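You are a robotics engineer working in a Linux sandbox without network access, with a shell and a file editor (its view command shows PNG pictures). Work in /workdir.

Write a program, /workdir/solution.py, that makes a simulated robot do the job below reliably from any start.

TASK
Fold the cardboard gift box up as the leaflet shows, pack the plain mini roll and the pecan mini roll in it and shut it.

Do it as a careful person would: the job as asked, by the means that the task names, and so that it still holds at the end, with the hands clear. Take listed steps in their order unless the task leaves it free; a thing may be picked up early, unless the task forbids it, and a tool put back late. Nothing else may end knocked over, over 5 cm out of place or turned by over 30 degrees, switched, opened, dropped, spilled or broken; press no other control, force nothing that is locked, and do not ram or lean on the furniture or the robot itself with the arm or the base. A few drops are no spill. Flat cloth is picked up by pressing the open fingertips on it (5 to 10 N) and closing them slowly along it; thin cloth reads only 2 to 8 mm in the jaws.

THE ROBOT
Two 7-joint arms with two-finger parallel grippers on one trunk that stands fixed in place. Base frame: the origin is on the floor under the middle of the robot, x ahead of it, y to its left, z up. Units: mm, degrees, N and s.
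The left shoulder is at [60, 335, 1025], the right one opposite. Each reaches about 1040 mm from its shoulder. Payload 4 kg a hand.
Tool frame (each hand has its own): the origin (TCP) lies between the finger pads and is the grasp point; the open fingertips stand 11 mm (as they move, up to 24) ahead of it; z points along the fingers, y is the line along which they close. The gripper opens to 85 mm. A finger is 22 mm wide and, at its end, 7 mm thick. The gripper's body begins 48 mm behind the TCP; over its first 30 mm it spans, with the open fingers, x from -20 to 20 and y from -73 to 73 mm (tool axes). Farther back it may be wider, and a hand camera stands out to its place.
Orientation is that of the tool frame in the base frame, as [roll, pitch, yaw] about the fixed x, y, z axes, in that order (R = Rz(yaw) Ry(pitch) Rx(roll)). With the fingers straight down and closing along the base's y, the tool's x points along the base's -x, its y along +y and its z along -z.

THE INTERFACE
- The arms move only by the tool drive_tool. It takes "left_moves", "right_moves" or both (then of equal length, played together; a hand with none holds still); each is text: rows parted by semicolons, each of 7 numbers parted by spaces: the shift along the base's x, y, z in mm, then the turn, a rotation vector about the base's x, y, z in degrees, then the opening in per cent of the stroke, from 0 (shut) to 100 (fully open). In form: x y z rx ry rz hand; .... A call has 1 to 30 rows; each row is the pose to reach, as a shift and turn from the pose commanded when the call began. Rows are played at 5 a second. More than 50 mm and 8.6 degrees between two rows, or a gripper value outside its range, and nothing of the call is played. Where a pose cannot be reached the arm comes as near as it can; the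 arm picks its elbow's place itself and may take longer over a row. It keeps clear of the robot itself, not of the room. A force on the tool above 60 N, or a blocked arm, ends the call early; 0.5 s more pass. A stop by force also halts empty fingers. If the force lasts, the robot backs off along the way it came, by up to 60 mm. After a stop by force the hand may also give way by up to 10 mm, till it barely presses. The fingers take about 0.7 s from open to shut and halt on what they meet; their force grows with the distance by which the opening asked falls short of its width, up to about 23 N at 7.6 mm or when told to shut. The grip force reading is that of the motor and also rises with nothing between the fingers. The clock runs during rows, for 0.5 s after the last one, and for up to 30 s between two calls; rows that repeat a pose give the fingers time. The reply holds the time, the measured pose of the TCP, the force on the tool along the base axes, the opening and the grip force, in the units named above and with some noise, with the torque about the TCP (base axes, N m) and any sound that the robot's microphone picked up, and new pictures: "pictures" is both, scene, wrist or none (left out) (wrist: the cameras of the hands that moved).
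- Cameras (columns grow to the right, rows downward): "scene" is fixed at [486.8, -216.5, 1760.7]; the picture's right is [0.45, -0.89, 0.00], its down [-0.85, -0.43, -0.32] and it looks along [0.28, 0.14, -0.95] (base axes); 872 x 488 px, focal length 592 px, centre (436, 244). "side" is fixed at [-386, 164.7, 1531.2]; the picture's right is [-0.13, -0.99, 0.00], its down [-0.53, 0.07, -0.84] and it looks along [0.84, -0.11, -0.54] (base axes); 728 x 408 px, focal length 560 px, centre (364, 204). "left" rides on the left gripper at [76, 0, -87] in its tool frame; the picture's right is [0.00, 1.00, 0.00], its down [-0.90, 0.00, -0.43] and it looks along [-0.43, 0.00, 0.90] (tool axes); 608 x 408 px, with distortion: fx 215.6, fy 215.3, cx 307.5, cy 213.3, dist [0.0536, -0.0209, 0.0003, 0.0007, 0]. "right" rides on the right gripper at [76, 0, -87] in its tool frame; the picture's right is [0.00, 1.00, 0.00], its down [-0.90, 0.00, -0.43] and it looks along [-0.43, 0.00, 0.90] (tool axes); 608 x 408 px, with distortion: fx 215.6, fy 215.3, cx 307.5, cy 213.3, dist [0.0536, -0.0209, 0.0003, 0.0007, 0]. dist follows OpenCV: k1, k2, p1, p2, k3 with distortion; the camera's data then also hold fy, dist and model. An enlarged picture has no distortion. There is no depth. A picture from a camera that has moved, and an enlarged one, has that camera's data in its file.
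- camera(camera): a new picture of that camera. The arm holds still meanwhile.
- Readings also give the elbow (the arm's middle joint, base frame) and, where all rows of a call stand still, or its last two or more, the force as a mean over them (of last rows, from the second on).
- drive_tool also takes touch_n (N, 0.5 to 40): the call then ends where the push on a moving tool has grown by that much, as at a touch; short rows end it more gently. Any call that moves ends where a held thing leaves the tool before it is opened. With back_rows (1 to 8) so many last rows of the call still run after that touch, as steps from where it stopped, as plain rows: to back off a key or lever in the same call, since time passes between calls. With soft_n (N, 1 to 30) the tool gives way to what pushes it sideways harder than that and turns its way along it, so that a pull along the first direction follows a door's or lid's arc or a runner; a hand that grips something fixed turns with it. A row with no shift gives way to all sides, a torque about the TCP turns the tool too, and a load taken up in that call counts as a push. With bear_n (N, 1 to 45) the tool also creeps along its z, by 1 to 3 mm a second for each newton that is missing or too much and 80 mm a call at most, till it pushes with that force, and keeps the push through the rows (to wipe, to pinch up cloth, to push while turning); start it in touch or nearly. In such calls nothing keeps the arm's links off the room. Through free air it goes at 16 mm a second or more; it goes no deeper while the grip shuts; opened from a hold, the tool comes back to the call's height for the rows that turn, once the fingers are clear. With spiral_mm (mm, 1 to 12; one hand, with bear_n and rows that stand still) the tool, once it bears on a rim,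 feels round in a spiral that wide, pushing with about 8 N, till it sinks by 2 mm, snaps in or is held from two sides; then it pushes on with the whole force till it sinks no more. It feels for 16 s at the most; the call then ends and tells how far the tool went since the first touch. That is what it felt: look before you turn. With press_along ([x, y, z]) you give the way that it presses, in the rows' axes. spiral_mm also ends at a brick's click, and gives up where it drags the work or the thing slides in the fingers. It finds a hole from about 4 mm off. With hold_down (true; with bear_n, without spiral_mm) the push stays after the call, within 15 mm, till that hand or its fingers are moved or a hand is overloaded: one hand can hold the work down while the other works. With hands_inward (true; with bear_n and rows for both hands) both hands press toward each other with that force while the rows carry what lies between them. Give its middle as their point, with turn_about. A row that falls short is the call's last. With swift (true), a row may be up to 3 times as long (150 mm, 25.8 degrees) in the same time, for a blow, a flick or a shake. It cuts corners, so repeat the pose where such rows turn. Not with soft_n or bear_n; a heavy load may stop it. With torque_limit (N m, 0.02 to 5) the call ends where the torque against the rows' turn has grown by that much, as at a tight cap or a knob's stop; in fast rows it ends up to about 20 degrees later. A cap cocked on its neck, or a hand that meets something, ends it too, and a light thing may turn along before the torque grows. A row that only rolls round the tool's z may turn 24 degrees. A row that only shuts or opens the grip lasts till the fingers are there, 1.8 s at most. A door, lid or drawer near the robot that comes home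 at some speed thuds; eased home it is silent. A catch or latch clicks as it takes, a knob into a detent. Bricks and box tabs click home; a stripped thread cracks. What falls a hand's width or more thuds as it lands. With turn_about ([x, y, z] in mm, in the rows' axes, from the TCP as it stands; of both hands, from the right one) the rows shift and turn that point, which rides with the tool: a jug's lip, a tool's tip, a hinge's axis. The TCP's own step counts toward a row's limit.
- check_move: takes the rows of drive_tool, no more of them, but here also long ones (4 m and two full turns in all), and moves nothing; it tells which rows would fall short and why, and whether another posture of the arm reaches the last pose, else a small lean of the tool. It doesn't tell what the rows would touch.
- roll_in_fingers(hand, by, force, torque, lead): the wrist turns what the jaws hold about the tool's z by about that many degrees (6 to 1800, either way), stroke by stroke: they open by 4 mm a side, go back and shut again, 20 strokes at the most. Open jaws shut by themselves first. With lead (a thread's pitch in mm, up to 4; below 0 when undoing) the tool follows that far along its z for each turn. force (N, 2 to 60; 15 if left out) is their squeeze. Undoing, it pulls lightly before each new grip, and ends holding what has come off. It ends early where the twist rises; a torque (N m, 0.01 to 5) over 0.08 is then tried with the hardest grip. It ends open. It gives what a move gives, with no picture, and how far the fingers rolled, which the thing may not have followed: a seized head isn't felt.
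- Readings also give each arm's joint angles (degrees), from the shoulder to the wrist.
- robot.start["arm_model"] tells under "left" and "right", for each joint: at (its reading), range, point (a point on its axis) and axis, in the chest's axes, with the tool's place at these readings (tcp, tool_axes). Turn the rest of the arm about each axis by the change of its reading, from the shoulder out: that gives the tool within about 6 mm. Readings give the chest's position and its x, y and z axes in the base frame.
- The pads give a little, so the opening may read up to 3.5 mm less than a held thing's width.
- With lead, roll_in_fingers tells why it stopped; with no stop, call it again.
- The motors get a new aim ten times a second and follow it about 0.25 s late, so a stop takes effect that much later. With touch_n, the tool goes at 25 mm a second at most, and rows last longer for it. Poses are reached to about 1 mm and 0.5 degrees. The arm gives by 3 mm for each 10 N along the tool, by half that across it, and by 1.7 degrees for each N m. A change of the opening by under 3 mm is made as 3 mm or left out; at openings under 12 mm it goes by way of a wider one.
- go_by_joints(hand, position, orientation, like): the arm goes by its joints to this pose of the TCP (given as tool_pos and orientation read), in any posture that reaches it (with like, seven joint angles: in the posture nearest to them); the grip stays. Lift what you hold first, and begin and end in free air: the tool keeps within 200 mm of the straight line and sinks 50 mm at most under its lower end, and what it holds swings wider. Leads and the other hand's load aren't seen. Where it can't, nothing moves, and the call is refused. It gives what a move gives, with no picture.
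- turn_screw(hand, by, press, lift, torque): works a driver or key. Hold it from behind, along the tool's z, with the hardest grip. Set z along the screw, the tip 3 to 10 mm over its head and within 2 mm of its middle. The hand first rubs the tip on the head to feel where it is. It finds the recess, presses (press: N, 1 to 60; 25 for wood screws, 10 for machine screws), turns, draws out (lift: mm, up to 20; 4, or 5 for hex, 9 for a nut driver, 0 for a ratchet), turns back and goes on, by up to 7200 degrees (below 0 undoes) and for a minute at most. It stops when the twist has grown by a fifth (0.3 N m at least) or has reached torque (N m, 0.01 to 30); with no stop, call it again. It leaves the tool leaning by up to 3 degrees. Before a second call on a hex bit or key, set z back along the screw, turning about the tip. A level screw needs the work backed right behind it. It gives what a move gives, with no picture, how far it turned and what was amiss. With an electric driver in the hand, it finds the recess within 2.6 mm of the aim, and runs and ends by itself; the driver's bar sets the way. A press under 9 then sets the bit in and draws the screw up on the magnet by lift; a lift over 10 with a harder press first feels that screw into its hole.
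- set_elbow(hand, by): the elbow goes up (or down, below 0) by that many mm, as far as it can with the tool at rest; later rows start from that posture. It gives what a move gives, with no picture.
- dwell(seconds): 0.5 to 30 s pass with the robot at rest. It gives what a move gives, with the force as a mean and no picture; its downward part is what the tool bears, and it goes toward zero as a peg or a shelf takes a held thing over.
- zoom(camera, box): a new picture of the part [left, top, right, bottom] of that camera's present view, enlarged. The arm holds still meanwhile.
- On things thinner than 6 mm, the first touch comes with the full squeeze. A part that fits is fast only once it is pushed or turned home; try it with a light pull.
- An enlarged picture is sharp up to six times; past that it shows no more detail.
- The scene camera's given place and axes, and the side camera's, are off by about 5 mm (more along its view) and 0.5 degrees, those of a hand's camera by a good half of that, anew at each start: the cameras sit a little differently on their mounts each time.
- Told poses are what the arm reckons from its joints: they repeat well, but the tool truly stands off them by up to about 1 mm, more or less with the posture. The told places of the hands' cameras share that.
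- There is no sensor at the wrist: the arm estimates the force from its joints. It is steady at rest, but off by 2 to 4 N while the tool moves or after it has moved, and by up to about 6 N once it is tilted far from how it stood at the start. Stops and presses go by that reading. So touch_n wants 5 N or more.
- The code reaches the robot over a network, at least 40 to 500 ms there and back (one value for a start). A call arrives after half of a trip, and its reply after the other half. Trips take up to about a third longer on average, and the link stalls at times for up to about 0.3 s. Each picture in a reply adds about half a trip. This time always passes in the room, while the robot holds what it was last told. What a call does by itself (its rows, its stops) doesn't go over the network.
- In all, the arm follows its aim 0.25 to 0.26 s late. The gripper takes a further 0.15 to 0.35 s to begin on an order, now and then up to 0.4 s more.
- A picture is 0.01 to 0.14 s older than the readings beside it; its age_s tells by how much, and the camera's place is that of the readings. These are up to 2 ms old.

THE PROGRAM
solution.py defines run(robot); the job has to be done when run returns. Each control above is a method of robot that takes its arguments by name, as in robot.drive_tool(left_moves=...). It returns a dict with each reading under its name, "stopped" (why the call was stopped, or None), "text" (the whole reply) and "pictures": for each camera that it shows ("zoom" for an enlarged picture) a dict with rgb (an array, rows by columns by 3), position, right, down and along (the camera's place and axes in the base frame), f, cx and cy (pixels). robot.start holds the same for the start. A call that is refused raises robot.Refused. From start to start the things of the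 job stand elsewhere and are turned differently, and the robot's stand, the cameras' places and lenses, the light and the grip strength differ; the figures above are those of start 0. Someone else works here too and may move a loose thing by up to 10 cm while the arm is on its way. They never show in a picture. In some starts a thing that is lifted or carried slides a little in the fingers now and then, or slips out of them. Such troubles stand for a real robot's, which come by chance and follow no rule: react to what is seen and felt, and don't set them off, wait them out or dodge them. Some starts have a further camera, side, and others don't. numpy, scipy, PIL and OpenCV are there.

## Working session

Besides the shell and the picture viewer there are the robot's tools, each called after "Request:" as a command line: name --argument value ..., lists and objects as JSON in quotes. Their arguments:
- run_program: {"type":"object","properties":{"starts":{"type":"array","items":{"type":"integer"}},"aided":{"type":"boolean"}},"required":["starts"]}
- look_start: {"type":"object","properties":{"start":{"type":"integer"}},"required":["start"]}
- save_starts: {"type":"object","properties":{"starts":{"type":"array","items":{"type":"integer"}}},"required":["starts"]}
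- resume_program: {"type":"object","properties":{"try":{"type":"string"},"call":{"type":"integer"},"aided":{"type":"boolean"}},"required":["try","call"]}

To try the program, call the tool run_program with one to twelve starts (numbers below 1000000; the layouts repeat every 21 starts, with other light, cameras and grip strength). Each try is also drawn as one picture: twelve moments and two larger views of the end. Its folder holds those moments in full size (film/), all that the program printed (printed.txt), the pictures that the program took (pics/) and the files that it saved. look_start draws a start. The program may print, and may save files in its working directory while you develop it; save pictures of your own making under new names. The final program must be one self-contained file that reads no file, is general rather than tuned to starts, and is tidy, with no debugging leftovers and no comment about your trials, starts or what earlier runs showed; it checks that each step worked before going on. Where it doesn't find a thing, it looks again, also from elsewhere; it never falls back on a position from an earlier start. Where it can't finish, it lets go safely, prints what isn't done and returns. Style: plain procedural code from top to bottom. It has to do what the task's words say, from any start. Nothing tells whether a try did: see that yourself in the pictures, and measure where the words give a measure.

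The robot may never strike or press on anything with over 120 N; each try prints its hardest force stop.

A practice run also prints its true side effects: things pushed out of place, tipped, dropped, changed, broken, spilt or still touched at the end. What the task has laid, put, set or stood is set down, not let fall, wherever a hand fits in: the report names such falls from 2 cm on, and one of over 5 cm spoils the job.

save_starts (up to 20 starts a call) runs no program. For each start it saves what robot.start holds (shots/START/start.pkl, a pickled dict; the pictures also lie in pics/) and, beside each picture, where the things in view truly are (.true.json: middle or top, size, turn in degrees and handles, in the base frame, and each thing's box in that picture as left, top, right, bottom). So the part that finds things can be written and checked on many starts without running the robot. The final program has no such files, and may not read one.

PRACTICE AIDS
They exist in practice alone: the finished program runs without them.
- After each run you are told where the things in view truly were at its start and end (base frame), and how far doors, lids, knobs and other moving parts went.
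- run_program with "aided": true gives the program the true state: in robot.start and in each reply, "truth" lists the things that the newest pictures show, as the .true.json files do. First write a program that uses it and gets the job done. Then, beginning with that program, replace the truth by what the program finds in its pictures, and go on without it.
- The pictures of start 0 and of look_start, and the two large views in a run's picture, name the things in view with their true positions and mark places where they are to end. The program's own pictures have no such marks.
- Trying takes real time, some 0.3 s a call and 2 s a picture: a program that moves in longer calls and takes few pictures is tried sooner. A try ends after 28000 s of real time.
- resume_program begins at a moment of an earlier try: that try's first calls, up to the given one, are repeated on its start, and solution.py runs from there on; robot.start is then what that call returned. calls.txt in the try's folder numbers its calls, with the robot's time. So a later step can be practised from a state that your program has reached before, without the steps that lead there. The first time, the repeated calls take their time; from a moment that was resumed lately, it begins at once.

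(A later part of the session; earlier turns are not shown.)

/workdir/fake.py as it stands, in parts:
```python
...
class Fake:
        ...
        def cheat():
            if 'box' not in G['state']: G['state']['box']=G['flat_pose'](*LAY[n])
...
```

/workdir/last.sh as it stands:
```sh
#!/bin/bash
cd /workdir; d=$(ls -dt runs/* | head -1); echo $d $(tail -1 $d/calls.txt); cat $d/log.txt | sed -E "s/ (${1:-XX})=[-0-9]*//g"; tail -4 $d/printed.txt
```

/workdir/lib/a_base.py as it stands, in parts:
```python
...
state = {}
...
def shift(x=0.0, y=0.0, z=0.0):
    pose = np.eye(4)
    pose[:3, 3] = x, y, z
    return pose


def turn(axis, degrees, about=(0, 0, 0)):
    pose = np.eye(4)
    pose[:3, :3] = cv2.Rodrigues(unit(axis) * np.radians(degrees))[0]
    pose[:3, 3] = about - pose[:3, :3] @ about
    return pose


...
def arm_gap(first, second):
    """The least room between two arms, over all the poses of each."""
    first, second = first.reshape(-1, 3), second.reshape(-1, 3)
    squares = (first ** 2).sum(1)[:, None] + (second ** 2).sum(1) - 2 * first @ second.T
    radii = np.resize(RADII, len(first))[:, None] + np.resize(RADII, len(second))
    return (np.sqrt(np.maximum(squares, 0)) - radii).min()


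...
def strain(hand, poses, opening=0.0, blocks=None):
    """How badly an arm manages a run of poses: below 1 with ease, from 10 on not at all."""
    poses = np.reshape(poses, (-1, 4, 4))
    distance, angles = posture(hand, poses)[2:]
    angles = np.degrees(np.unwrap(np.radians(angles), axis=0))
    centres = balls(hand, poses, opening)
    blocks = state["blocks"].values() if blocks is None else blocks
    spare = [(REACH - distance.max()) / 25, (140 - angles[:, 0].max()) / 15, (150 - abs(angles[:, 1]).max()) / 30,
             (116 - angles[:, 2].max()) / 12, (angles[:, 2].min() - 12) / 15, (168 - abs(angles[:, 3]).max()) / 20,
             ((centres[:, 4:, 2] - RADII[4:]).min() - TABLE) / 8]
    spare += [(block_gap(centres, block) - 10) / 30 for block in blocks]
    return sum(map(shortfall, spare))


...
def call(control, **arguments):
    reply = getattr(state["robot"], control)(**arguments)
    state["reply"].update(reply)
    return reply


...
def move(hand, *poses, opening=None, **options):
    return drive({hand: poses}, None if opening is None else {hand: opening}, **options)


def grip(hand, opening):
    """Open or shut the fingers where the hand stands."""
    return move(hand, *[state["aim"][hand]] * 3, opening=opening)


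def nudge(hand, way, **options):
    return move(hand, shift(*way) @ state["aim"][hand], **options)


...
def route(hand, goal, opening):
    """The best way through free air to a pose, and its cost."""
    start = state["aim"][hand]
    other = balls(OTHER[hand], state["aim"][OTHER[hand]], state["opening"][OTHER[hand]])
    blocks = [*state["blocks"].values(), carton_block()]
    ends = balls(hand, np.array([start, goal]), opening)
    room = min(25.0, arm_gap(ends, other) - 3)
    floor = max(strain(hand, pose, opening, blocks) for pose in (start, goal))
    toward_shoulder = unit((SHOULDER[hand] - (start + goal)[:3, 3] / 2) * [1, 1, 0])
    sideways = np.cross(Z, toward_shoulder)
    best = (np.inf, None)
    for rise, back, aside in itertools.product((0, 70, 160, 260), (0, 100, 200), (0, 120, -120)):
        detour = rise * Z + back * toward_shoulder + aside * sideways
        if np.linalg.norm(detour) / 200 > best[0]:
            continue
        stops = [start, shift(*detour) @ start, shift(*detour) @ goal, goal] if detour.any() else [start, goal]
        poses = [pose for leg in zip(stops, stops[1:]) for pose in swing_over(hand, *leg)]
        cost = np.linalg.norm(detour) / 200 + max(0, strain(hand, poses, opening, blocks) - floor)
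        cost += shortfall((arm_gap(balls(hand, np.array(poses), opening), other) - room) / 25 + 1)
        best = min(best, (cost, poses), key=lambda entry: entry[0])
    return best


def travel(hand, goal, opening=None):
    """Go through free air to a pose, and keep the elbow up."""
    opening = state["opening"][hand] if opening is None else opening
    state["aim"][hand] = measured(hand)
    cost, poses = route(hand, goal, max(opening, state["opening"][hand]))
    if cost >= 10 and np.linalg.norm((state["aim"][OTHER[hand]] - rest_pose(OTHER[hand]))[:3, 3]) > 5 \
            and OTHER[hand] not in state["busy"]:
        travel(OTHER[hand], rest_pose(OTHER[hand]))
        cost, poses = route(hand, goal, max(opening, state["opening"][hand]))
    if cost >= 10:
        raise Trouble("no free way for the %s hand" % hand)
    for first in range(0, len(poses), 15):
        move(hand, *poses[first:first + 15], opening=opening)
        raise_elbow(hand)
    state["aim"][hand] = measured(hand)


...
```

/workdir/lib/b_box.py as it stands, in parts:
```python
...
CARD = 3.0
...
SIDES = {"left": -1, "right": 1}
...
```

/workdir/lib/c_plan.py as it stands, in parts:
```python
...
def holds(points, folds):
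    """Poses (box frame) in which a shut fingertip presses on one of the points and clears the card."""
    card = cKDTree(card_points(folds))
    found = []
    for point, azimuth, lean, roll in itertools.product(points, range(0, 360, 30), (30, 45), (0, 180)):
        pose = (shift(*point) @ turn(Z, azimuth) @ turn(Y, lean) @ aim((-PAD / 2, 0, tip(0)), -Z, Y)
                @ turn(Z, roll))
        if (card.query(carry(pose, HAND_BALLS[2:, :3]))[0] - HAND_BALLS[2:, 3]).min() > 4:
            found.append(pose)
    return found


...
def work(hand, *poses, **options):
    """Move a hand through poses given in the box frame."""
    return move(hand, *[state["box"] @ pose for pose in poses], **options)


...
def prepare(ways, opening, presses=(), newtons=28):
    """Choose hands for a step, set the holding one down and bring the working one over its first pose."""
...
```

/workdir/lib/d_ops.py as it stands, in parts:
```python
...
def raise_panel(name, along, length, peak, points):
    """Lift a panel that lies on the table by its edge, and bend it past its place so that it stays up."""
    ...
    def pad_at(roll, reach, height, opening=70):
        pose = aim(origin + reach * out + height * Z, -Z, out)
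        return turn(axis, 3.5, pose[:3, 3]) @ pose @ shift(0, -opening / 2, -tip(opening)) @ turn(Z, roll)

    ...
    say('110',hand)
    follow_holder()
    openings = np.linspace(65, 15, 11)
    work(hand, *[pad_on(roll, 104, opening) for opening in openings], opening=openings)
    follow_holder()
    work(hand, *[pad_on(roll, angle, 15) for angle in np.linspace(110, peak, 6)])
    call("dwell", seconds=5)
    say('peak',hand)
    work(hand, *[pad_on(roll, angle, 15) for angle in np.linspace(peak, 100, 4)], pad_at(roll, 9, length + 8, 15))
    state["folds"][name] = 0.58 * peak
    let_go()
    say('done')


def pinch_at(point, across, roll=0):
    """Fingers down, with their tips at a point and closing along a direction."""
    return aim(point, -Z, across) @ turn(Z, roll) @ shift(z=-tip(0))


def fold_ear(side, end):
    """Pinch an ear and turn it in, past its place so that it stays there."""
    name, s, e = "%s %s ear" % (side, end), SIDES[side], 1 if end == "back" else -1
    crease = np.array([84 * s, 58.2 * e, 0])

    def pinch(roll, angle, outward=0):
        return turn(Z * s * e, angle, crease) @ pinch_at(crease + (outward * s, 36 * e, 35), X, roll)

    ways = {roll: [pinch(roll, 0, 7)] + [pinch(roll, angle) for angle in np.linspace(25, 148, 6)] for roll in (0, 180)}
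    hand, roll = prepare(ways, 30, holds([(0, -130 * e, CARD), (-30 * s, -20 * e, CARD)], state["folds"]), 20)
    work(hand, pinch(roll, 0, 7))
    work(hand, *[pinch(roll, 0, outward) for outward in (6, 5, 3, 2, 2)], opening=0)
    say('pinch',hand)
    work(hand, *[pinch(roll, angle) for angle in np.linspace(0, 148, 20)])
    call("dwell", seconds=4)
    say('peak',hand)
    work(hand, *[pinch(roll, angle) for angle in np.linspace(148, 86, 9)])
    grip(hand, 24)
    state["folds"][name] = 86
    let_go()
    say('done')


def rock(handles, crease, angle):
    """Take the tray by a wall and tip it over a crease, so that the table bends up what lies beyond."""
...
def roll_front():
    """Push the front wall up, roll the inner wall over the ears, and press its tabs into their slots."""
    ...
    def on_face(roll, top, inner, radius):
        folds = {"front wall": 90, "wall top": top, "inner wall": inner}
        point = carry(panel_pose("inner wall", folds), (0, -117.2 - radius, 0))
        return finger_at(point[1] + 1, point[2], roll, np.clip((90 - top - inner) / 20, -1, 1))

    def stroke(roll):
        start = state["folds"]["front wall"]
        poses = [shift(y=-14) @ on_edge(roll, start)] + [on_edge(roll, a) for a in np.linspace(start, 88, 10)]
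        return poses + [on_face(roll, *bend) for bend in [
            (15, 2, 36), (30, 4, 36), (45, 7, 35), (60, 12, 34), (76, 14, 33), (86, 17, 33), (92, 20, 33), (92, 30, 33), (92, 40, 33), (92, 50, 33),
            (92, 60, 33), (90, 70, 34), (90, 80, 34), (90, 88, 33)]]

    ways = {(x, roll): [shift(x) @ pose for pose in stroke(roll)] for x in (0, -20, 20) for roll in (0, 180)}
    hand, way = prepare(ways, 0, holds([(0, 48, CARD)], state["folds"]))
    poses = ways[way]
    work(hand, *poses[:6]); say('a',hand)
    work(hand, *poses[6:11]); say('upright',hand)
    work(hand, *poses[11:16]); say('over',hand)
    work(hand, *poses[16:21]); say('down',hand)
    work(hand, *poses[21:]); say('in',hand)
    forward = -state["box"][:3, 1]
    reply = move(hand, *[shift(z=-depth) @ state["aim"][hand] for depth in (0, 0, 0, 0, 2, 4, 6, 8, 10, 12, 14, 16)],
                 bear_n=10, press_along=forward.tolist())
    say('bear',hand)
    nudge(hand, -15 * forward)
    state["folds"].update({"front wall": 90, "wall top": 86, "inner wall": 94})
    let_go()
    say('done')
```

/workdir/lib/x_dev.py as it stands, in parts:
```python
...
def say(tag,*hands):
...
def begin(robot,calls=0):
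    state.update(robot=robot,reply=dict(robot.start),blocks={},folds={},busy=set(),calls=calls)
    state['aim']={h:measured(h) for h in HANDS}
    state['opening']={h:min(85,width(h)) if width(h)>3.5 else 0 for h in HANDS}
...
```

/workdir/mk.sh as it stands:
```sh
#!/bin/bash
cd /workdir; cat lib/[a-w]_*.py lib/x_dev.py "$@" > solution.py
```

Request:
run_program --starts '[9]' --aided true

```text
start 9: the program ran to its end; ended at 68 s after 31 calls; force stops 0; side effects: none; picture: runs/034_start9/film.png
truly, at the start (base frame, mm): cardboard gift box middle [453.0, -201.0, 741.0], turned -28.0 degrees; plain mini roll middle [692.0, -737.0, 767.0], turned 148.0 degrees; cardboard gift box inside top [453.0, -199.0, 743.0], turned -28.0 degrees; pecan mini roll middle [557.0, -652.0, 767.0], turned 148.0 degrees; cardboard gift box left back ear middle [397.0, -74.0, 741.0], turned to 0.0 degrees (shut 90.0, open 0.0); cardboard gift box left lid wing middle [446.0, -5.0, 741.0], turned to 0.0 degrees (shut 90.0, open 0.0); cardboard gift box left side middle [356.0, -150.0, 741.0], turned to 0.0 degrees (shut 90.0, open 0.0); cardboard gift box back wall middle [493.0, -124.0, 741.0], turned to -0.0 degrees (shut 90.0, open 0.0); cardboard gift box lid middle [531.0, -53.0, 741.0], turned to -0.0 degrees (shut 90.0, open 0.0); cardboard gift box lid flap middle [566.0, 15.0, 741.0], turned to 0.0 degrees (shut 90.0, open 0.0); cardboard gift box inner wall middle [387.0, -326.0, 741.0], turned to -0.0 degrees (shut 90.0, open 0.0); cardboard gift box left front ear middle [316.0, -227.0, 741.0], turned to -0.0 degrees (shut 90.0, open 0.0); cardboard gift box wall top middle [399.0, -302.0, 741.0], turned to -0.0 degrees (shut 90.0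, open 0.0); cardboard gift box right lid wing middle [618.0, -95.0, 741.0], turned to 0.0 degrees (shut 90.0, open 0.0); cardboard gift box front wall middle [412.0, -277.0, 741.0], turned to -0.0 degrees (shut 90.0, open 0.0); cardboard gift box right back ear middle [588.0, -175.0, 741.0], turned to 0.0 degrees (shut 90.0, open 0.0)
truly, at the end (base frame, mm): cardboard gift box middle [453.0, -202.0, 741.0], turned -29.0 degrees; plain mini roll middle [692.0, -737.0, 767.0], turned 148.0 degrees; cardboard gift box inside top [454.0, -201.0, 743.0], turned -29.0 degrees; pecan mini roll middle [557.0, -652.0, 767.0], turned 148.0 degrees; cardboard gift box right side middle [525.0, -243.0, 766.0], turned to 93.3 degrees (shut 90.0, open 0.0); cardboard gift box right back ear middle [580.0, -184.0, 767.0], turned to -43.0 degrees (shut 90.0, open 0.0); cardboard gift box left back ear middle [414.0, -83.0, 765.0], turned to -16.9 degrees (shut 90.0, open 0.0); cardboard gift box back wall middle [496.0, -127.0, 742.0], turned to 0.1 degrees (shut 90.0, open 0.0); cardboard gift box right front ear middle [504.0, -322.0, 767.0], turned to -42.9 degrees (shut 90.0, open 0.0); cardboard gift box left side middle [379.0, -160.0, 766.0], turned to 86.4 degrees (shut 90.0, open 0.0); cardboard gift box lid middle [536.0, -57.0, 742.0], turned to -0.1 degrees (shut 90.0, open 0.0); cardboard gift box front wall middle [411.0, -278.0, 742.0], turned to 0.0 degrees (shut 90.0, open 0.0); cardboard gift box left lid wing middle [452.0, -6.0, 742.0], turned to 0.0 degrees (shut 90.0, open 0.0); cardboard gift box wall top middle [397.0, -302.0, 742.0], turned to -0.0 degrees (shut 90.0, open 0.0); cardboard gift box left front ear middle [329.0, -231.0, 765.0], turned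 to -16.9 degrees (shut 90.0, open 0.0); cardboard gift box right lid wing middle [622.0, -102.0, 742.0], turned to 0.0 degrees (shut 90.0, open 0.0)
truly, parts that move: cardboard gift box left back ear turns from 90 (shut) to 0 (open) degrees: 0 at the start, -38 to 0 on the way, -16.9 at the end; cardboard gift box left lid wing turns from 90 (shut) to 0 (open) degrees: 0 at the start, 0 to 0 on the way, 0 at the end; cardboard gift box left side turns from 90 (shut) to 0 (open) degrees: 0 at the start, 0 to 149.2 on the way, 86.4 at the end; cardboard gift box back wall turns from 90 (shut) to 0 (open) degrees: -0 at the start, -0 to 0.3 on the way, 0.1 at the end; cardboard gift box lid turns from 90 (shut) to 0 (open) degrees: -0 at the start, -0.1 to -0 on the way, -0.1 at the end; cardboard gift box lid flap turns from 90 (shut) to 0 (open) degrees: 0 at the start, 0 to 0 on the way, 0 at the end; cardboard gift box inner wall turns from 90 (shut) to 0 (open) degrees: -0 at the start, -0 to -0 on the way, -0 at the end; cardboard gift box left front ear turns from 90 (shut) to 0 (open) degrees: -0 at the start, -38.1 to 0.1 on the way, -16.9 at the end
```

```bash
cd /workdir; ./last.sh
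```

```text
runs/034_start9 31 67.6 s drive_tool
PLAN cost 0.4 left 180 [[-0.4, 0.6, -0.7], [29.7, -53.1, 28.0]]
near #9 | l[-101.   -1.   18.] e[-2.  -1.2  1.5] F[-2.3  0.3  4.7] w71.0 | box[0. 1. 1.] y0 t0
bear #10 | l[-84.   0.  46.] e[0. 0. 0.] F[-11.    4.2   3.3] w71.7 | box[3. 1. 1.] y0 t0 LS=36
110 #11 | l[-41.  -1.  63.] e[ 1.1 -0.6  2.2] F[-3.1  0.1  2.8] w70.1 | box[0. 1. 1.] y0 t0 LS=104
peak #14 | l[-39.  -1.  50.] e[ 0.4 -0.9  5. ] F[-6.1  2.4  7.1] w16.0 | box[0. 1. 1.] y0 t0 LS=149 LFE=-38 LBE=-38
done #17 | box[ 0. -1.  1.] y0 t0 LS=86 LFE=-17 LBE=-17
PLAN cost 0.9 right 180 [[-0.0, -0.7, -0.7], [-25.0, 54.4, 28.0]]
near #23 | r[100.   1.  18.] e[0.8 1.  1.5] F[0.2 1.  1.7] w71.0 | box[ 1. -0.  1.] y0 t0
bear #24 | r[83. -1. 49.] e[0. 0. 0.] F[ 7.1 -3.8  2.6] w73.3 | box[-2. -1.  1.] y0 t0 RS=42
110 #25 | r[40.  3. 59.] e[-2.   2.6 -2.1] F[ 0.8 -0.   0.5] w71.0 | box[-0. -0.  1.] y0 t0 RS=106
peak #28 | r[37.  2. 40.] e[1.9 2.4 5.7] F[ 4.4 -3.7 15.7] w16.3 | box[-0. -1.  1.] y0 t0 RS=161 RBE=-78 RFE=-78
done #31 | box[-1. -0.  1.] y0 t0 RS=93 RBE=-43 RFE=-43
```

```bash
cd /workdir; python - <<'E'
s=open('/workdir/lib/d_ops.py').read()
a=s.index('    def pinch(roll, angle, outward=0)'); b=s.index('    call("dwell", seconds=4)')
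s=s[:a]+'''    def pinch(roll, angle):
        return turn(Z * s * e, angle, crease) @ pinch_at(crease + (0, 36 * e, 33), X, roll)

    start = state["folds"][name]
    ways = {roll: [pinch(roll, angle) for angle in np.linspace(start, 150, 8)] for roll in (0, 180)}
    hand, roll = prepare(ways, 36, holds([(0, -130 * e, CARD), (-30 * s, -20 * e, CARD)], state["folds"]), 20)
    work(hand, pinch(roll, start))
    grip(hand, 0)
    say('pinch',hand)
    work(hand, *[pinch(roll, angle) for angle in np.linspace(start, 150, 24)])
'''+s[b:]
s=s.replace("np.linspace(148, 86, 9)","np.linspace(150, 88, 9)").replace('state["folds"][name] = 86','state["folds"][name] = 88')
open('/workdir/lib/d_ops.py','w').write(s)
E
cat > src/e19.py <<'E'
def run(robot):
    begin(robot); cheat()
    for side,s in SIDES.items():
        raise_panel(side+' side',0,49.3,159,[(-50*s,0,CARD),(-25*s,45,CARD),(-25*s,-45,CARD)])
        state['folds'].update({side+' front ear':-20,side+' back ear':-20}); cheat()
    for end in ('front','back'):
        for side in SIDES:
            fold_ear(side,end); cheat()
    rock([((48*s,58,22),3) for s in (-1,1)],-61.6,50); state['folds']['front wall']=22; cheat()
    roll_front(); cheat()
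    raise_panel('flap',0,42.2,165,[(x,y,CARD) for x in (-50,0,50) for y in (130,160)]); cheat()
    for side,s in SIDES.items():
        raise_panel(side+' wing',13,41,152,[(-50*s,180,CARD),(-25*s,135,CARD),(-50*s,135,CARD)]); cheat()
    rock([((x,-58,22),10) for x in (0,-30,30)],61.7,50)
E
./mk.sh src/e19.py; python fake.py 9 | cut -c1-250 | tail -3; cat > last.sh <<'E'
#!/bin/bash
cd /workdir; d=$(ls -dt runs/* | head -1); echo $d $(tail -1 $d/calls.txt); cat $d/log.txt | grep -Ev "${1:-^XX}"; tail -2 $d/printed.txt
E
```

```text
right (20, 180) 0.4 reach 430 [110.   0.  23. 112.] [128.   0.  41. 134.] ((11.2), -53, 17, 8, 15, 0.0, [0.3, 0.4, -0.9], (0.5)) ((13.8), -81, 7, 9, 12, (2.0), [0.0, 0.5, -0.9], (-0.5))
TROUBLE out of reach
start 9 calls 84 sim 196 cpu 0.8
```

Request:
run_program --starts '[9]' --aided true

```text
start 9: the program crashed; ended at 69 s after 32 calls; force stops 0; side effects: none; picture: runs/035_start9/film.png
truly, at the start (base frame, mm): cardboard gift box middle [453.0, -201.0, 741.0], turned -28.0 degrees; plain mini roll middle [692.0, -737.0, 767.0], turned 148.0 degrees; cardboard gift box inside top [453.0, -199.0, 743.0], turned -28.0 degrees; pecan mini roll middle [557.0, -652.0, 767.0], turned 148.0 degrees; cardboard gift box left back ear middle [397.0, -74.0, 741.0], turned to 0.0 degrees (shut 90.0, open 0.0); cardboard gift box left lid wing middle [446.0, -5.0, 741.0], turned to 0.0 degrees (shut 90.0, open 0.0); cardboard gift box left side middle [356.0, -150.0, 741.0], turned to 0.0 degrees (shut 90.0, open 0.0); cardboard gift box back wall middle [493.0, -124.0, 741.0], turned to -0.0 degrees (shut 90.0, open 0.0); cardboard gift box lid middle [531.0, -53.0, 741.0], turned to -0.0 degrees (shut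 90.0, open 0.0); cardboard gift box lid flap middle [566.0, 15.0, 741.0], turned to 0.0 degrees (shut 90.0, open 0.0); cardboard gift box inner wall middle [387.0, -326.0, 741.0], turned to -0.0 degrees (shut 90.0, open 0.0); cardboard gift box left front ear middle [316.0, -227.0, 741.0], turned to -0.0 degrees (shut 90.0, open 0.0); cardboard gift box wall top middle [399.0, -302.0, 741.0], turned to -0.0 degrees (shut 90.0, open 0.0); cardboard gift box right lid wing middle [618.0, -95.0, 741.0], turned to 0.0 degrees (shut 90.0, open 0.0); cardboard gift box front wall middle [412.0, -277.0, 741.0], turned to -0.0 degrees (shut 90.0, open 0.0); cardboard gift box right back ear middle [588.0, -175.0, 741.0], turned to 0.0 degrees (shut 90.0, open 0.0)
truly, at the end (base frame, mm): cardboard gift box middle [453.0, -203.0, 742.0], turned -30.0 degrees; plain mini roll middle [692.0, -737.0, 767.0], turned 148.0 degrees; cardboard gift box inside top [454.0, -201.0, 743.0], turned -30.0 degrees; pecan mini roll middle [557.0, -652.0, 767.0], turned 148.0 degrees; cardboard gift box right side middle [526.0, -244.0, 766.0], turned to 90.6 degrees (shut 90.0, open 0.0); cardboard gift box back wall middle [495.0, -128.0, 742.0], turned to 0.1 degrees (shut 90.0, open 0.0); cardboard gift box right back ear middle [579.0, -181.0, 766.0], turned to -34.4 degrees (shut 90.0, open 0.0); cardboard gift box left back ear middle [409.0, -83.0, 766.0], turned to -28.6 degrees (shut 90.0, open 0.0); cardboard gift box left side middle [379.0, -161.0, 766.0], turned to 89.1 degrees (shut 90.0, open 0.0); cardboard gift box right front ear middle [499.0, -324.0, 766.0], turned to -34.4 degrees (shut 90.0, open 0.0); cardboard gift box lid middle [535.0, -57.0, 742.0], turned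 to -0.1 degrees (shut 90.0, open 0.0); cardboard gift box front wall middle [410.0, -278.0, 742.0], turned to -0.0 degrees (shut 90.0, open 0.0); cardboard gift box left lid wing middle [452.0, -7.0, 742.0], turned to 0.0 degrees (shut 90.0, open 0.0); cardboard gift box wall top middle [396.0, -302.0, 742.0], turned to -0.0 degrees (shut 90.0, open 0.0); cardboard gift box left front ear middle [326.0, -227.0, 766.0], turned to -28.6 degrees (shut 90.0, open 0.0); cardboard gift box right lid wing middle [622.0, -103.0, 742.0], turned to 0.0 degrees (shut 90.0, open 0.0)
truly, parts that move: cardboard gift box left back ear turns from 90 (shut) to 0 (open) degrees: 0 at the start, -57.5 to 0 on the way, -28.6 at the end; cardboard gift box left lid wing turns from 90 (shut) to 0 (open) degrees: 0 at the start, 0 to 0 on the way, 0 at the end; cardboard gift box left side turns from 90 (shut) to 0 (open) degrees: 0 at the start, 0 to 154.4 on the way, 89.1 at the end; cardboard gift box back wall turns from 90 (shut) to 0 (open) degrees: -0 at the start, -0 to 0.3 on the way, 0.1 at the end; cardboard gift box lid turns from 90 (shut) to 0 (open) degrees: -0 at the start, -0.1 to -0 on the way, -0.1 at the end; cardboard gift box lid flap turns from 90 (shut) to 0 (open) degrees: 0 at the start, 0 to 0 on the way, 0 at the end; cardboard gift box inner wall turns from 90 (shut) to 0 (open) degrees: -0 at the start, -0 to -0 on the way, -0 at the end; cardboard gift box left front ear turns from 90 (shut) to 0 (open) degrees: -0 at the start, -57.5 to 0.1 on the way, -28.6 at the end
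Traceback (most recent call last):
  File "solution.py", line 659, in run
    fold_ear(side,end); cheat()
    ~~~~~~~~^^^^^^^^^^
  File "solution.py", line 517, in fold_ear
    hand, roll = prepare(ways, 36, holds([(0, -130 * e, CARD), (-30 * s, -20 * e, CARD)], state["folds"]), 20)
                 ~~~~~~~^^^^^^^^^^^^^^^^^^^^^^^^^^^^^^^^^^^^^^^^^^^^^^^^^^^^^^^^^^^^^^^^^^^^^^^^^^^^^^^^^^^^^^
  File "solution.py", line 440, in prepare
    raise Trouble("out of reach")
<run_path>.Trouble: out of reach
```

```bash
cd /workdir; ./last.sh '^(near|110|pinch|PLAN|half)'
```

```text
runs/035_start9 32 68.6 s drive_tool
bear #11 | l[-84.   0.  47.] e[0. 0. 0.] F[-9.2  1.6  2.4] w71.7 | box[3. 1. 1.] y0 t0 LS=37
peak #15 | l[-37.  -0.  46.] e[ 1.  -0.4  3.4] F[-3.5 -1.6  6. ] w15.7 | box[0. 0. 1.] y0 t0 LS=154 LFE=-58 LBE=-58
done #18 | box[ 0. -1.  2.] y-1 t0 LS=89 LBE=-29 LFE=-29
bear #25 | r[82. -3. 50.] e[0. 0. 0.] F[ 6.8 -4.4  2.2] w73.3 | box[-1. -2.  1.] y0 t0 RS=44
peak #29 | r[39.  3. 43.] e[0.7 2.9 0.1] F[5.  0.7 4.6] w16.6 | box[-0. -1.  1.] y-1 t0 RS=157 RBE=-67 RFE=-67
done #32 | box[-0. -1.  2.] y-1 t0 RS=91 RBE=-34 RFE=-34
left 0 15.0 reach 659 [  53.    0.   60. -171.] [ 65.   0.  67. 165.] ((2.6), 12, 6, 17, 17, 0.0, [-0.4, 0.3, -0.9], (-0.5)) ((2.8), 10, 7, 17, 16, (0.0), [-0.4, 0.6, -0.7], (0.7))
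left 180 0.0 reach 659 [ 53.   0.  60. -89.] [65.  0. 67. 83.] ((10.2), 0, 0, 12, 24, 0.0, [-0.4, 0.3, -0.9], (0.5)) ((10.5), -16, 5, 16, 10, 0.0, [-0.2, 0.4, -0.9], (0.5))
right 0 13.5 reach 361 [ 123.    0.   18. -164.] [136.   0.  26. 173.] ((0.0), 57, 7, 17, 13, 0.0, [0.2, -0.4, -0.9], (0.5)) (0.0, 81, 7, 17, 17, 0.0, [0.2, -0.4, -0.9], (-0.5))
right 180 12.7 reach 361 [123.   0.  18.  -7.] [136.   0.  26. 170.] ((0.0), 54, 7, 13, 13, 0.0, [-0.0, -0.7, -0.7], (0.7)) (0.0, 76, 7, 13, 17, 0.0, [0.4, -0.6, -0.7], (-0.7))
    raise Trouble("out of reach")
<run_path>.Trouble: out of reach
```

```bash
cd /workdir; python - <<'E'
s=open('/workdir/lib/d_ops.py').read()
a=s.index('    def pinch(roll, angle)'); b=s.index('    call("dwell", seconds=4)')
s=s[:a]+'''    def pinch(roll, angle, outward=0):
        return turn(Z * s * e, angle, crease) @ pinch_at(crease + (outward * s, 36 * e, 33), X, roll)

    ways = {roll: [pinch(roll, 0, 16)] + [pinch(roll, angle) for angle in np.linspace(0, 150, 7)] for roll in (0, 180)}
    hand, roll = prepare(ways, [60] + [0] * 7, holds([(0, -130 * e, CARD), (-30 * s, -20 * e, CARD)], state["folds"]), 20)
    work(hand, pinch(roll, 0, 16))
    work(hand, *[pinch(roll, 0, outward) for outward in (16, 13, 10, 7, 4, 2, 0, 0, 0)], opening=(52, 44, 36, 28, 20, 12, 0, 0, 0))
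    say('pinch',hand)
    work(hand, *[pinch(roll, angle) for angle in np.linspace(0, 150, 20)])
'''+s[b:]
s=s.replace("0.58 * peak","0.62 * (peak - 10)")
open('/workdir/lib/d_ops.py','w').write(s)
E
sed -i 's/(168 - abs/(174 - abs/' lib/a_base.py; sed -i 's/\.min() > 4:/.min() > 2:/' lib/c_plan.py
cat > src/e19.py <<'E'
def run(robot):
    begin(robot,32); state['folds']={'left side':89,'right side':90}; cheat()
    for end in ('front','back'):
        for side in SIDES:
            fold_ear(side,end); cheat()
    rock([((48*s,58,22),3) for s in (-1,1)],-61.6,50); state['folds']['front wall']=22; cheat()
    roll_front(); cheat()
    raise_panel('flap',0,42.2,165,[(x,y,CARD) for x in (-50,0,50) for y in (130,160)]); cheat()
    for side,s in SIDES.items():
        raise_panel(side+' wing',13,41,152,[(-50*s,180,CARD),(-25*s,135,CARD),(-50*s,135,CARD)]); cheat()
    rock([((x,-58,22),10) for x in (0,-30,30)],61.7,50)
E
./mk.sh src/e19.py; python fake.py 9 | cut -c1-250 | tail -12
```

```text
PLAN cost 2.8 right 180 [[-0.0, -0.7, -0.7], [0.0, 139.4, 28.0]]
PLAN cost 0.0 right 0 [[-0.2, -0.4, -0.9], [1.3, 132.3, 29.5]]
PLAN cost 0.0 left 0 [[-0.7, 0.0, -0.7], [9.4, -130.0, 28.0]]
PLAN cost 0.1 right 180 [[0.7, -0.0, -0.7], [-9.4, -130.0, 28.0]]
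PLAN cost 0.1 right (1, 180) None
PLAN cost 2.2 right (20, 180) [[-0.0, -0.7, -0.7], [0.0, 57.4, 28.0]]
PLAN cost 1.1 left 180 [[0.7, -0.0, -0.7], [-59.4, 130.0, 28.0]]
PLAN cost 0.1 left 180 [[0.0, 0.7, -0.7], [50.0, 125.6, 28.0]]
PLAN cost 0.3 right 0 [[0.0, 0.7, -0.7], [-50.0, 125.6, 28.0]]
PLAN cost 0.0 left (0, 180) None
start 9 calls 131 sim 314 cpu 1.2
```

Request:
resume_program --try "035_start9" --call 32 --aided true

```text
start 9: the program crashed; ended at 334 s after 117 calls; force stops 0; side effects: none; picture: runs/036_start9/film.png
truly, at the start (base frame, mm): cardboard gift box middle [453.0, -201.0, 741.0], turned -28.0 degrees; plain mini roll middle [692.0, -737.0, 767.0], turned 148.0 degrees; cardboard gift box inside top [453.0, -199.0, 743.0], turned -28.0 degrees; pecan mini roll middle [557.0, -652.0, 767.0], turned 148.0 degrees; cardboard gift box left back ear middle [397.0, -74.0, 741.0], turned to 0.0 degrees (shut 90.0, open 0.0); cardboard gift box left lid wing middle [446.0, -5.0, 741.0], turned to 0.0 degrees (shut 90.0, open 0.0); cardboard gift box left side middle [356.0, -150.0, 741.0], turned to 0.0 degrees (shut 90.0, open 0.0); cardboard gift box back wall middle [493.0, -124.0, 741.0], turned to -0.0 degrees (shut 90.0, open 0.0); cardboard gift box lid middle [531.0, -53.0, 741.0], turned to -0.0 degrees (shut 90.0, open 0.0); cardboard gift box lid flap middle [566.0, 15.0, 741.0], turned to 0.0 degrees (shut 90.0, open 0.0); cardboard gift box inner wall middle [387.0, -326.0, 741.0], turned to -0.0 degrees (shut 90.0, open 0.0); cardboard gift box left front ear middle [316.0, -227.0, 741.0], turned to -0.0 degrees (shut 90.0, open 0.0); cardboard gift box wall top middle [399.0, -302.0, 741.0],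 turned to -0.0 degrees (shut 90.0, open 0.0); cardboard gift box right lid wing middle [618.0, -95.0, 741.0], turned to 0.0 degrees (shut 90.0, open 0.0); cardboard gift box front wall middle [412.0, -277.0, 741.0], turned to -0.0 degrees (shut 90.0, open 0.0); cardboard gift box right back ear middle [588.0, -175.0, 741.0], turned to 0.0 degrees (shut 90.0, open 0.0)
truly, at the end (base frame, mm): cardboard gift box middle [447.0, -226.0, 742.0], turned -31.0 degrees; plain mini roll middle [692.0, -737.0, 767.0], turned 148.0 degrees; cardboard gift box inside top [448.0, -224.0, 743.0], turned -31.0 degrees; pecan mini roll middle [557.0, -652.0, 767.0], turned 148.0 degrees; cardboard gift box left lid wing middle [466.0, -38.0, 759.0], turned to 87.0 degrees (shut 90.0, open 0.0); cardboard gift box left back ear middle [430.0, -145.0, 766.0], turned to 86.6 degrees (shut 90.0, open 0.0); cardboard gift box lid middle [534.0, -82.0, 742.0], turned to 0.1 degrees (shut 90.0, open 0.0); cardboard gift box back wall middle [492.0, -152.0, 742.0], turned to -0.1 degrees (shut 90.0, open 0.0); cardboard gift box lid flap middle [563.0, -33.0, 762.0], turned to 86.7 degrees (shut 90.0, open 0.0); cardboard gift box right back ear middle [526.0, -204.0, 766.0], turned to 86.6 degrees (shut 90.0, open 0.0); cardboard gift box left side middle [375.0, -182.0, 766.0], turned to 89.9 degrees (shut 90.0, open 0.0); cardboard gift box right lid wing middle [618.0, -130.0, 742.0], turned to 0.4 degrees (shut 90.0, open 0.0); cardboard gift box right side middle [519.0, -269.0, 766.0], turned to 90.0 degrees (shut 90.0, open 0.0); cardboard gift box left front ear middle [369.0, -248.0, 766.0], turned to 87.1 degrees (shut 90.0, open 0.0); cardboard gift box inner wall middle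 [409.0, -289.0, 802.0], turned to 33.4 degrees (shut 90.0, open 0.0); cardboard gift box front wall middle [407.0, -292.0, 760.0], turned to 49.7 degrees (shut 90.0, open 0.0)
truly, parts that move: cardboard gift box left back ear turns from 90 (shut) to 0 (open) degrees: 0 at the start, -57.5 to 150 on the way, 86.6 at the end; cardboard gift box left lid wing turns from 90 (shut) to 0 (open) degrees: 0 at the start, 0 to 148.8 on the way, 87 at the end; cardboard gift box left side turns from 90 (shut) to 0 (open) degrees: 0 at the start, 0 to 154.4 on the way, 89.9 at the end; cardboard gift box back wall turns from 90 (shut) to 0 (open) degrees: -0 at the start, -0.9 to 0.5 on the way, -0.1 at the end; cardboard gift box lid turns from 90 (shut) to 0 (open) degrees: -0 at the start, -0.4 to 0.3 on the way, 0.1 at the end; cardboard gift box lid flap turns from 90 (shut) to 0 (open) degrees: 0 at the start, 0 to 158.3 on the way, 86.7 at the end; cardboard gift box inner wall turns from 90 (shut) to 0 (open) degrees: -0 at the start, -0 to 62.8 on the way, 33.4 at the end; cardboard gift box left front ear turns from 90 (shut) to 0 (open) degrees: -0 at the start, -57.5 to 150.3 on the way, 87.1 at the end
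Traceback (most recent call last):
  File "solution.py", line 660, in run
    raise_panel(side+' wing',13,41,152,[(-50*s,180,CARD),(-25*s,135,CARD),(-50*s,135,CARD)]); cheat()
    ~~~~~~~~~~~^^^^^^^^^^^^^^^^^^^^^^^^^^^^^^^^^^^^^^^^^^^^^^^^^^^^^^^^^^^^^^^^^^^^^^^^^^^^^
  File "solution.py", line 477, in raise_panel
    hand, roll = prepare(ways, (70, 70, 15), holds(points, state["folds"]))
                 ~~~~~~~^^^^^^^^^^^^^^^^^^^^^^^^^^^^^^^^^^^^^^^^^^^^^^^^^^^
  File "solution.py", line 447, in prepare
    press_on(OTHER[worker], press, newtons)
    ~~~~~~~~^^^^^^^^^^^^^^^^^^^^^^^^^^^^^^^
  File "solution.py", line 421, in press_on
    travel(hand, state["box"] @ hover(pose), 0)
    ~~~~~~^^^^^^^^^^^^^^^^^^^^^^^^^^^^^^^^^^^^^
  File "solution.py", line 286, in travel
    move(hand, *poses[first:first + 15], opening=opening)
    ~~~~^^^^^^^^^^^^^^^^^^^^^^^^^^^^^^^^^^^^^^^^^^^^^^^^^
  File "solution.py", line 223, in move
    return drive({hand: poses}, None if opening is None else {hand: opening}, **options)
  File "solution.py", line 216, in drive
    raise Trouble("a move ended early: %s" % (reply["stopped"] or "out of reach"))
<run_path>.Trouble: a move ended early: out of reach
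```

```bash
cd /workdir; ./last.sh '^(near|110|pinch|PLAN|half)'
```

```text
runs/036_start9 149 333.8 s drive_tool
peak #40 | r[-65. -27.  57.] e[ 0.8 -0.2  0.1] F[-0.8  1.2  1.3] w3.2 | box[ 1. -1.  1.] y0 t0 LFE=150
done #44 | box[ 0. -0.  2.] y0 t0 LFE=87
peak #53 | r[ 66. -27.  58.] e[-0.2 -0.1  0.5] F[-2.9  0.8 -0.1] w2.9 | box[ 0. -1.  2.] y0 t0 RFE=149
done #57 | box[ 0. -1.  2.] y0 t0 RFE=87
peak #65 | l[-65.  27.  57.] e[ 0.8  0.4 -0.2] F[0.4 4.1 1.5] w2.9 | box[1. 0. 2.] y0 t0 LBE=150
done #69 | box[1. 0. 2.] y0 t0 LBE=87
peak #80 | r[66. 27. 57.] e[-0.1 -0.3 -0.2] F[-0.8  2.7 -1. ] w3.2 | box[-0. -1.  2.] y0 t0 RBE=150
done #84 | box[-0. -1.  2.] y0 t0 RBE=87
peak #92 | r[ 49. -20. 122.] e[ 0.7 -0.1  0.6] F[-1.7  0.4  1.5] w3.5 | box[ -1. -27.  49.] y0 t47 FW=45 WT=2 IW=1
down #94 | r[49. 58. 47.] e[ 0.9 -0.2  0.5] F[-2.5  0.5 -1.5] w30.1 | box[ 1. -2.  2.] y1 t0 RBE=87 FW=22
done #95 | box[0. 0. 2.] y0 t0
a #102 | r[  20. -133.   93.] e[ 0.3 -0.1  0.1] F[-3.7 -1.5 -1.3] w0.0 | box[ 2. -1.  1.] y0 t0 IW=6 WT=6 FW=49
upright #103 | r[ 21. -73. 115.] e[ 0.5 -0.1  0.3] F[-0.3 -1.2 -0.5] w0.0 | box[ 2. -1.  1.] y0 t0 FW=86 RFE=89 RS=89 LFE=89
over #104 | r[ 20. -21.  78.] e[0.4 0.6 0.4] F[-2.  -0.9  1. ] w0.0 | box[ 2. -1.  1.] y0 t0 IW=11 WT=77 FW=90
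down #105 | r[ 20. -19.  52.] e[0.3 2.5 2.6] F[-2.4  1.8  2.6] w0.0 | box[ 3. -1.  1.] y0 t0 IW=34 WT=98
in #106 | r[ 21. -34.  45.] e[0.9 6.2 3.1] F[-3.8  8.6  3.1] w0.0 | box[ 3. -2.  1.] y0 t0 IW=63 WT=97 FW=89
bear #107 | r[ 22. -31.  35.] e[0. 0. 0.] F[-2.7 11.7 14.1] w0.0 | box[ 3. -3.  1.] y0 t0
done #110 | box[  3. -20.   2.] y0 t0 IW=33 RFE=87 WT=55 FW=50 LFE=87
bear #120 | l[ -0. 219.  43.] e[0. 0. 0.] F[ 0.  11.7  3.4] w72.3 | box[-0.  0.  2.] y0 t0 FL=39
peak #124 | l[ -1. 178.  37.] e[-0.5 -5.4  0.3] F[ 1.2 -1.9  3. ] w15.7 | box[-1.  1.  2.] y0 t0 FL=158
done #127 | box[-2.  0.  2.] y0 t0 FL=87
bear #139 | l[-72. 185.  39.] e[0. 0. 0.] F[-8.3  3.7  2.5] w73.0 | box[4. 1. 2.] y0 t0 LW=33
peak #143 | l[-41. 181.  46.] e[ 2.  -2.1  2.7] F[0.2 0.  2.7] w15.7 | box[-1.  1.  2.] y0 t0 LW=149
done #146 | box[-2. -0.  2.] y0 t0 LW=87
    left hand out of reach, approached as far as the arm can: row 5 (row 5: the arm would meet the other arm; short by 3.0 mm and 8.0 degrees)
    raise Trouble("a move ended early: %s" % (reply["stopped"] or "out of reach"))
<run_path>.Trouble: a move ended early: out of reach
```

```bash
cd /workdir; python - <<'E'
s=open('/workdir/lib/d_ops.py').read()
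s=s.replace("pad_at(roll, 9, length + 8, 15)","pad_at(roll, 1, length + 8, 15)")
a=s.index("        return poses + [on_face(roll, *bend)"); b=s.index("    ways = {(x, roll)")
s=s[:a]+'''        poses += [on_face(roll, top, inner, 33) for top, inner in [
            (15, 2), (30, 4), (45, 7), (60, 10), (75, 13), (85, 18), (88, 28), (86, 42), (82, 58), (78, 72)]]
        return poses + [shift(y=-ahead) @ poses[-1] for ahead in (5, 10, 14)]

'''+s[b:]
a=s.index("    reply = move(hand, *[shift(z=-depth)"); b=s.index("    nudge(hand, -15 * forward)")
s=s[:a]+'''    move(hand, *[shift(z=rise) @ state["aim"][hand] for rise in (0, 0, 1, 2, 2, 2)], bear_n=10, press_along=forward.tolist())
    say('home',hand)
    reply = move(hand, *[shift(z=-depth) @ state["aim"][hand] for depth in (0, 0, 2, 4, 6, 8, 10, 12, 14, 16)],
                 bear_n=10, press_along=forward.tolist())
    say('bear',hand)
'''+s[b:]
open('/workdir/lib/d_ops.py','w').write(s)
s=open('/workdir/lib/a_base.py').read()
s=s.replace("room = min(25.0, arm_gap(ends, other) - 3)","room = min(30.0, arm_gap(ends, other) - 5)")
s=s.replace("other) - room) / 25 + 1)","other) - room) / 40)")
s=s.replace("    if cost >= 10 and np.linalg","    if cost >= 3 and np.linalg")
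open('/workdir/lib/a_base.py','w').write(s)
E
cat > src/e19.py <<'E'
def run(robot):
    begin(robot,95); state['folds']={'left side':89,'right side':90,'left front ear':86,'right front ear':86,'left back ear':86,'right back ear':86,'front wall':22}; cheat()
    roll_front(); cheat()
    raise_panel('flap',0,42.2,165,[(x,y,CARD) for x in (-50,0,50) for y in (130,160)]); cheat()
    for side,s in SIDES.items():
        raise_panel(side+' wing',13,41,152,[(-50*s,180,CARD),(-25*s,135,CARD),(-50*s,135,CARD)]); cheat()
    rock([((x,-58,22),10) for x in (0,-30,30)],61.7,50)
E
./mk.sh src/e19.py; python fake.py 9 | cut -c1-250 | tail -2
```

```text
PLAN cost 0.0 left (0, 180) None
start 9 calls 75 sim 182 cpu 1.1
```

Request:
resume_program --try "036_start9" --call 95 --aided true

```text
start 9: the program crashed; ended at 339 s after 56 calls; force stops 0; side effects: none; picture: runs/037_start9/film.png
truly, at the start (base frame, mm): cardboard gift box middle [453.0, -201.0, 741.0], turned -28.0 degrees; plain mini roll middle [692.0, -737.0, 767.0], turned 148.0 degrees; cardboard gift box inside top [453.0, -199.0, 743.0], turned -28.0 degrees; pecan mini roll middle [557.0, -652.0, 767.0], turned 148.0 degrees; cardboard gift box left back ear middle [397.0, -74.0, 741.0], turned to 0.0 degrees (shut 90.0, open 0.0); cardboard gift box left lid wing middle [446.0, -5.0, 741.0], turned to 0.0 degrees (shut 90.0, open 0.0); cardboard gift box left side middle [356.0, -150.0, 741.0], turned to 0.0 degrees (shut 90.0, open 0.0); cardboard gift box back wall middle [493.0, -124.0, 741.0], turned to -0.0 degrees (shut 90.0, open 0.0); cardboard gift box lid middle [531.0, -53.0, 741.0], turned to -0.0 degrees (shut 90.0, open 0.0); cardboard gift box lid flap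 middle [566.0, 15.0, 741.0], turned to 0.0 degrees (shut 90.0, open 0.0); cardboard gift box inner wall middle [387.0, -326.0, 741.0], turned to -0.0 degrees (shut 90.0, open 0.0); cardboard gift box left front ear middle [316.0, -227.0, 741.0], turned to -0.0 degrees (shut 90.0, open 0.0); cardboard gift box wall top middle [399.0, -302.0, 741.0], turned to -0.0 degrees (shut 90.0, open 0.0); cardboard gift box right lid wing middle [618.0, -95.0, 741.0], turned to 0.0 degrees (shut 90.0, open 0.0); cardboard gift box front wall middle [412.0, -277.0, 741.0], turned to -0.0 degrees (shut 90.0, open 0.0); cardboard gift box right back ear middle [588.0, -175.0, 741.0], turned to 0.0 degrees (shut 90.0, open 0.0)
truly, at the end (base frame, mm): cardboard gift box middle [438.0, -240.0, 742.0], turned -32.0 degrees; plain mini roll middle [692.0, -737.0, 767.0], turned 148.0 degrees; cardboard gift box inside top [439.0, -239.0, 743.0], turned -32.0 degrees; pecan mini roll middle [557.0, -652.0, 767.0], turned 148.0 degrees; cardboard gift box left lid wing middle [462.0, -54.0, 759.0], turned to 87.9 degrees (shut 90.0, open 0.0); cardboard gift box left back ear middle [423.0, -160.0, 766.0], turned to 86.6 degrees (shut 90.0, open 0.0); cardboard gift box lid middle [528.0, -99.0, 742.0], turned to 0.1 degrees (shut 90.0, open 0.0); cardboard gift box back wall middle [485.0, -168.0, 742.0], turned to -0.1 degrees (shut 90.0, open 0.0); cardboard gift box left side middle [368.0, -195.0, 766.0], turned to 89.9 degrees (shut 90.0, open 0.0); cardboard gift box lid flap middle [564.0, -43.0, 759.0], turned to 57.8 degrees (shut 90.0, open 0.0); cardboard gift box right back ear middle [518.0, -220.0, 766.0], turned to 86.6 degrees (shut 90.0, open 0.0); cardboard gift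 box left front ear middle [360.0, -261.0, 766.0], turned to 87.1 degrees (shut 90.0, open 0.0); cardboard gift box right lid wing middle [612.0, -149.0, 742.0], turned to 0.4 degrees (shut 90.0, open 0.0); cardboard gift box inner wall middle [399.0, -302.0, 801.0], turned to 34.0 degrees (shut 90.0, open 0.0); cardboard gift box right side middle [509.0, -286.0, 766.0], turned to 90.0 degrees (shut 90.0, open 0.0); cardboard gift box front wall middle [397.0, -306.0, 760.0], turned to 49.9 degrees (shut 90.0, open 0.0)
truly, parts that move: cardboard gift box left back ear turns from 90 (shut) to 0 (open) degrees: 0 at the start, -28.6 to 150 on the way, 86.6 at the end; cardboard gift box left lid wing turns from 90 (shut) to 0 (open) degrees: 0 at the start, 0 to 150 on the way, 87.9 at the end; cardboard gift box left side turns from 90 (shut) to 0 (open) degrees: 0 at the start, 0 to 90.5 on the way, 89.9 at the end; cardboard gift box back wall turns from 90 (shut) to 0 (open) degrees: -0 at the start, -0.9 to 0.5 on the way, -0.1 at the end; cardboard gift box lid turns from 90 (shut) to 0 (open) degrees: -0 at the start, -0.3 to 0.3 on the way, 0.1 at the end; cardboard gift box lid flap turns from 90 (shut) to 0 (open) degrees: 0 at the start, 0 to 103.3 on the way, 57.8 at the end; cardboard gift box inner wall turns from 90 (shut) to 0 (open) degrees: -0 at the start, -0 to 63.3 on the way, 34 at the end; cardboard gift box left front ear turns from 90 (shut) to 0 (open) degrees: -0 at the start, -28.6 to 150.3 on the way, 87.1 at the end
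Traceback (most recent call last):
  File "solution.py", line 658, in run
    raise_panel(side+' wing',13,41,152,[(-50*s,180,CARD),(-25*s,135,CARD),(-50*s,135,CARD)]); cheat()
    ~~~~~~~~~~~^^^^^^^^^^^^^^^^^^^^^^^^^^^^^^^^^^^^^^^^^^^^^^^^^^^^^^^^^^^^^^^^^^^^^^^^^^^^^
  File "solution.py", line 477, in raise_panel
    hand, roll = prepare(ways, (70, 70, 15), holds(points, state["folds"]))
                 ~~~~~~~^^^^^^^^^^^^^^^^^^^^^^^^^^^^^^^^^^^^^^^^^^^^^^^^^^^
  File "solution.py", line 447, in prepare
    press_on(OTHER[worker], press, newtons)
    ~~~~~~~~^^^^^^^^^^^^^^^^^^^^^^^^^^^^^^^
  File "solution.py", line 421, in press_on
    travel(hand, state["box"] @ hover(pose), 0)
    ~~~~~~^^^^^^^^^^^^^^^^^^^^^^^^^^^^^^^^^^^^^
  File "solution.py", line 286, in travel
    move(hand, *poses[first:first + 15], opening=opening)
    ~~~~^^^^^^^^^^^^^^^^^^^^^^^^^^^^^^^^^^^^^^^^^^^^^^^^^
  File "solution.py", line 223, in move
    return drive({hand: poses}, None if opening is None else {hand: opening}, **options)
  File "solution.py", line 216, in drive
    raise Trouble("a move ended early: %s" % (reply["stopped"] or "out of reach"))
<run_path>.Trouble: a move ended early: out of reach
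```

```bash
cd /workdir; ./last.sh '^(near|110|PLAN)'
```

```text
runs/037_start9 151 339.3 s drive_tool
a #102 | r[  19. -133.   93.] e[-0.6  0.2  0.3] F[-3.1 -1.7 -0.4] w0.0 | box[ 2. -1.  1.] y0 t0 IW=5 LBE=87 RBE=87 WT=6 FW=49 LS=89 RS=89 RFE=87 LFE=86
upright #103 | r[ 20. -73. 115.] e[-0.5  0.5  0.2] F[-0.5 -1.1 -0.4] w0.0 | box[ 2. -1.  1.] y0 t0 FW=86 RFE=89 LFE=89
over #104 | r[ 19. -21.  79.] e[-0.9  1.1  0.1] F[-1.8 -1.6  1.4] w0.0 | box[ 2. -1.  1.] y0 t0 IW=11 WT=76 FW=90
down #105 | r[ 20. -22.  50.] e[-0.3  3.7  1.3] F[-1.9  4.7  0.6] w0.0 | box[ 2. -1.  1.] y0 t0 IW=40 WT=98
in #106 | r[ 20. -35.  49.] e[-0.4  4.8  1. ] F[-2.2  5.8 -1. ] w0.0 | box[ 3. -2.  1.] y0 t0 IW=60
home #107 | r[ 20. -39.  52.] e[0. 0. 0.] F[-2.7  7.8  0. ] w0.0 | box[ 3. -4.  1.] y0 t0 WT=96 IW=63 FW=89
bear #108 | r[ 21. -36.  43.] e[0. 0. 0.] F[-1.9 11.9 13.6] w0.0 | box[ 3. -4.  1.] y0 t0
done #111 | box[  2. -36.   2.] y-2 t0 IW=34 RFE=87 WT=55 FW=50 LFE=87
bear #121 | l[  1. 220.  42.] e[0. 0. 0.] F[2.9 9.1 3.4] w72.0 | box[-1. -0.  2.] y0 t0 FL=38
peak #125 | l[ -2. 178.  35.] e[-1.7 -4.8 -1.3] F[0.6 0.1 0.9] w14.7 | box[-1. -0.  2.] y0 t0 FL=58
done #128 | box[-1. -0.  2.] y0 t0
bear #141 | l[-72. 185.  39.] e[0. 0. 0.] F[-9.9  1.8  2.8] w72.3 | box[4. 2. 2.] y0 t0 LW=33
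peak #145 | l[-40. 181.  46.] e[ 2.8 -2.1  2.3] F[-0.6 -0.4  3.2] w15.7 | box[-1.  2.  2.] y0 t0 LW=150
done #148 | box[-2.  1.  2.] y0 t0 LW=88
    left hand out of reach, approached as far as the arm can: row 14 (row 14: the arm would meet the other arm; short by 7.0 mm and 0.0 degrees)
    raise Trouble("a move ended early: %s" % (reply["stopped"] or "out of reach"))
<run_path>.Trouble: a move ended early: out of reach
```

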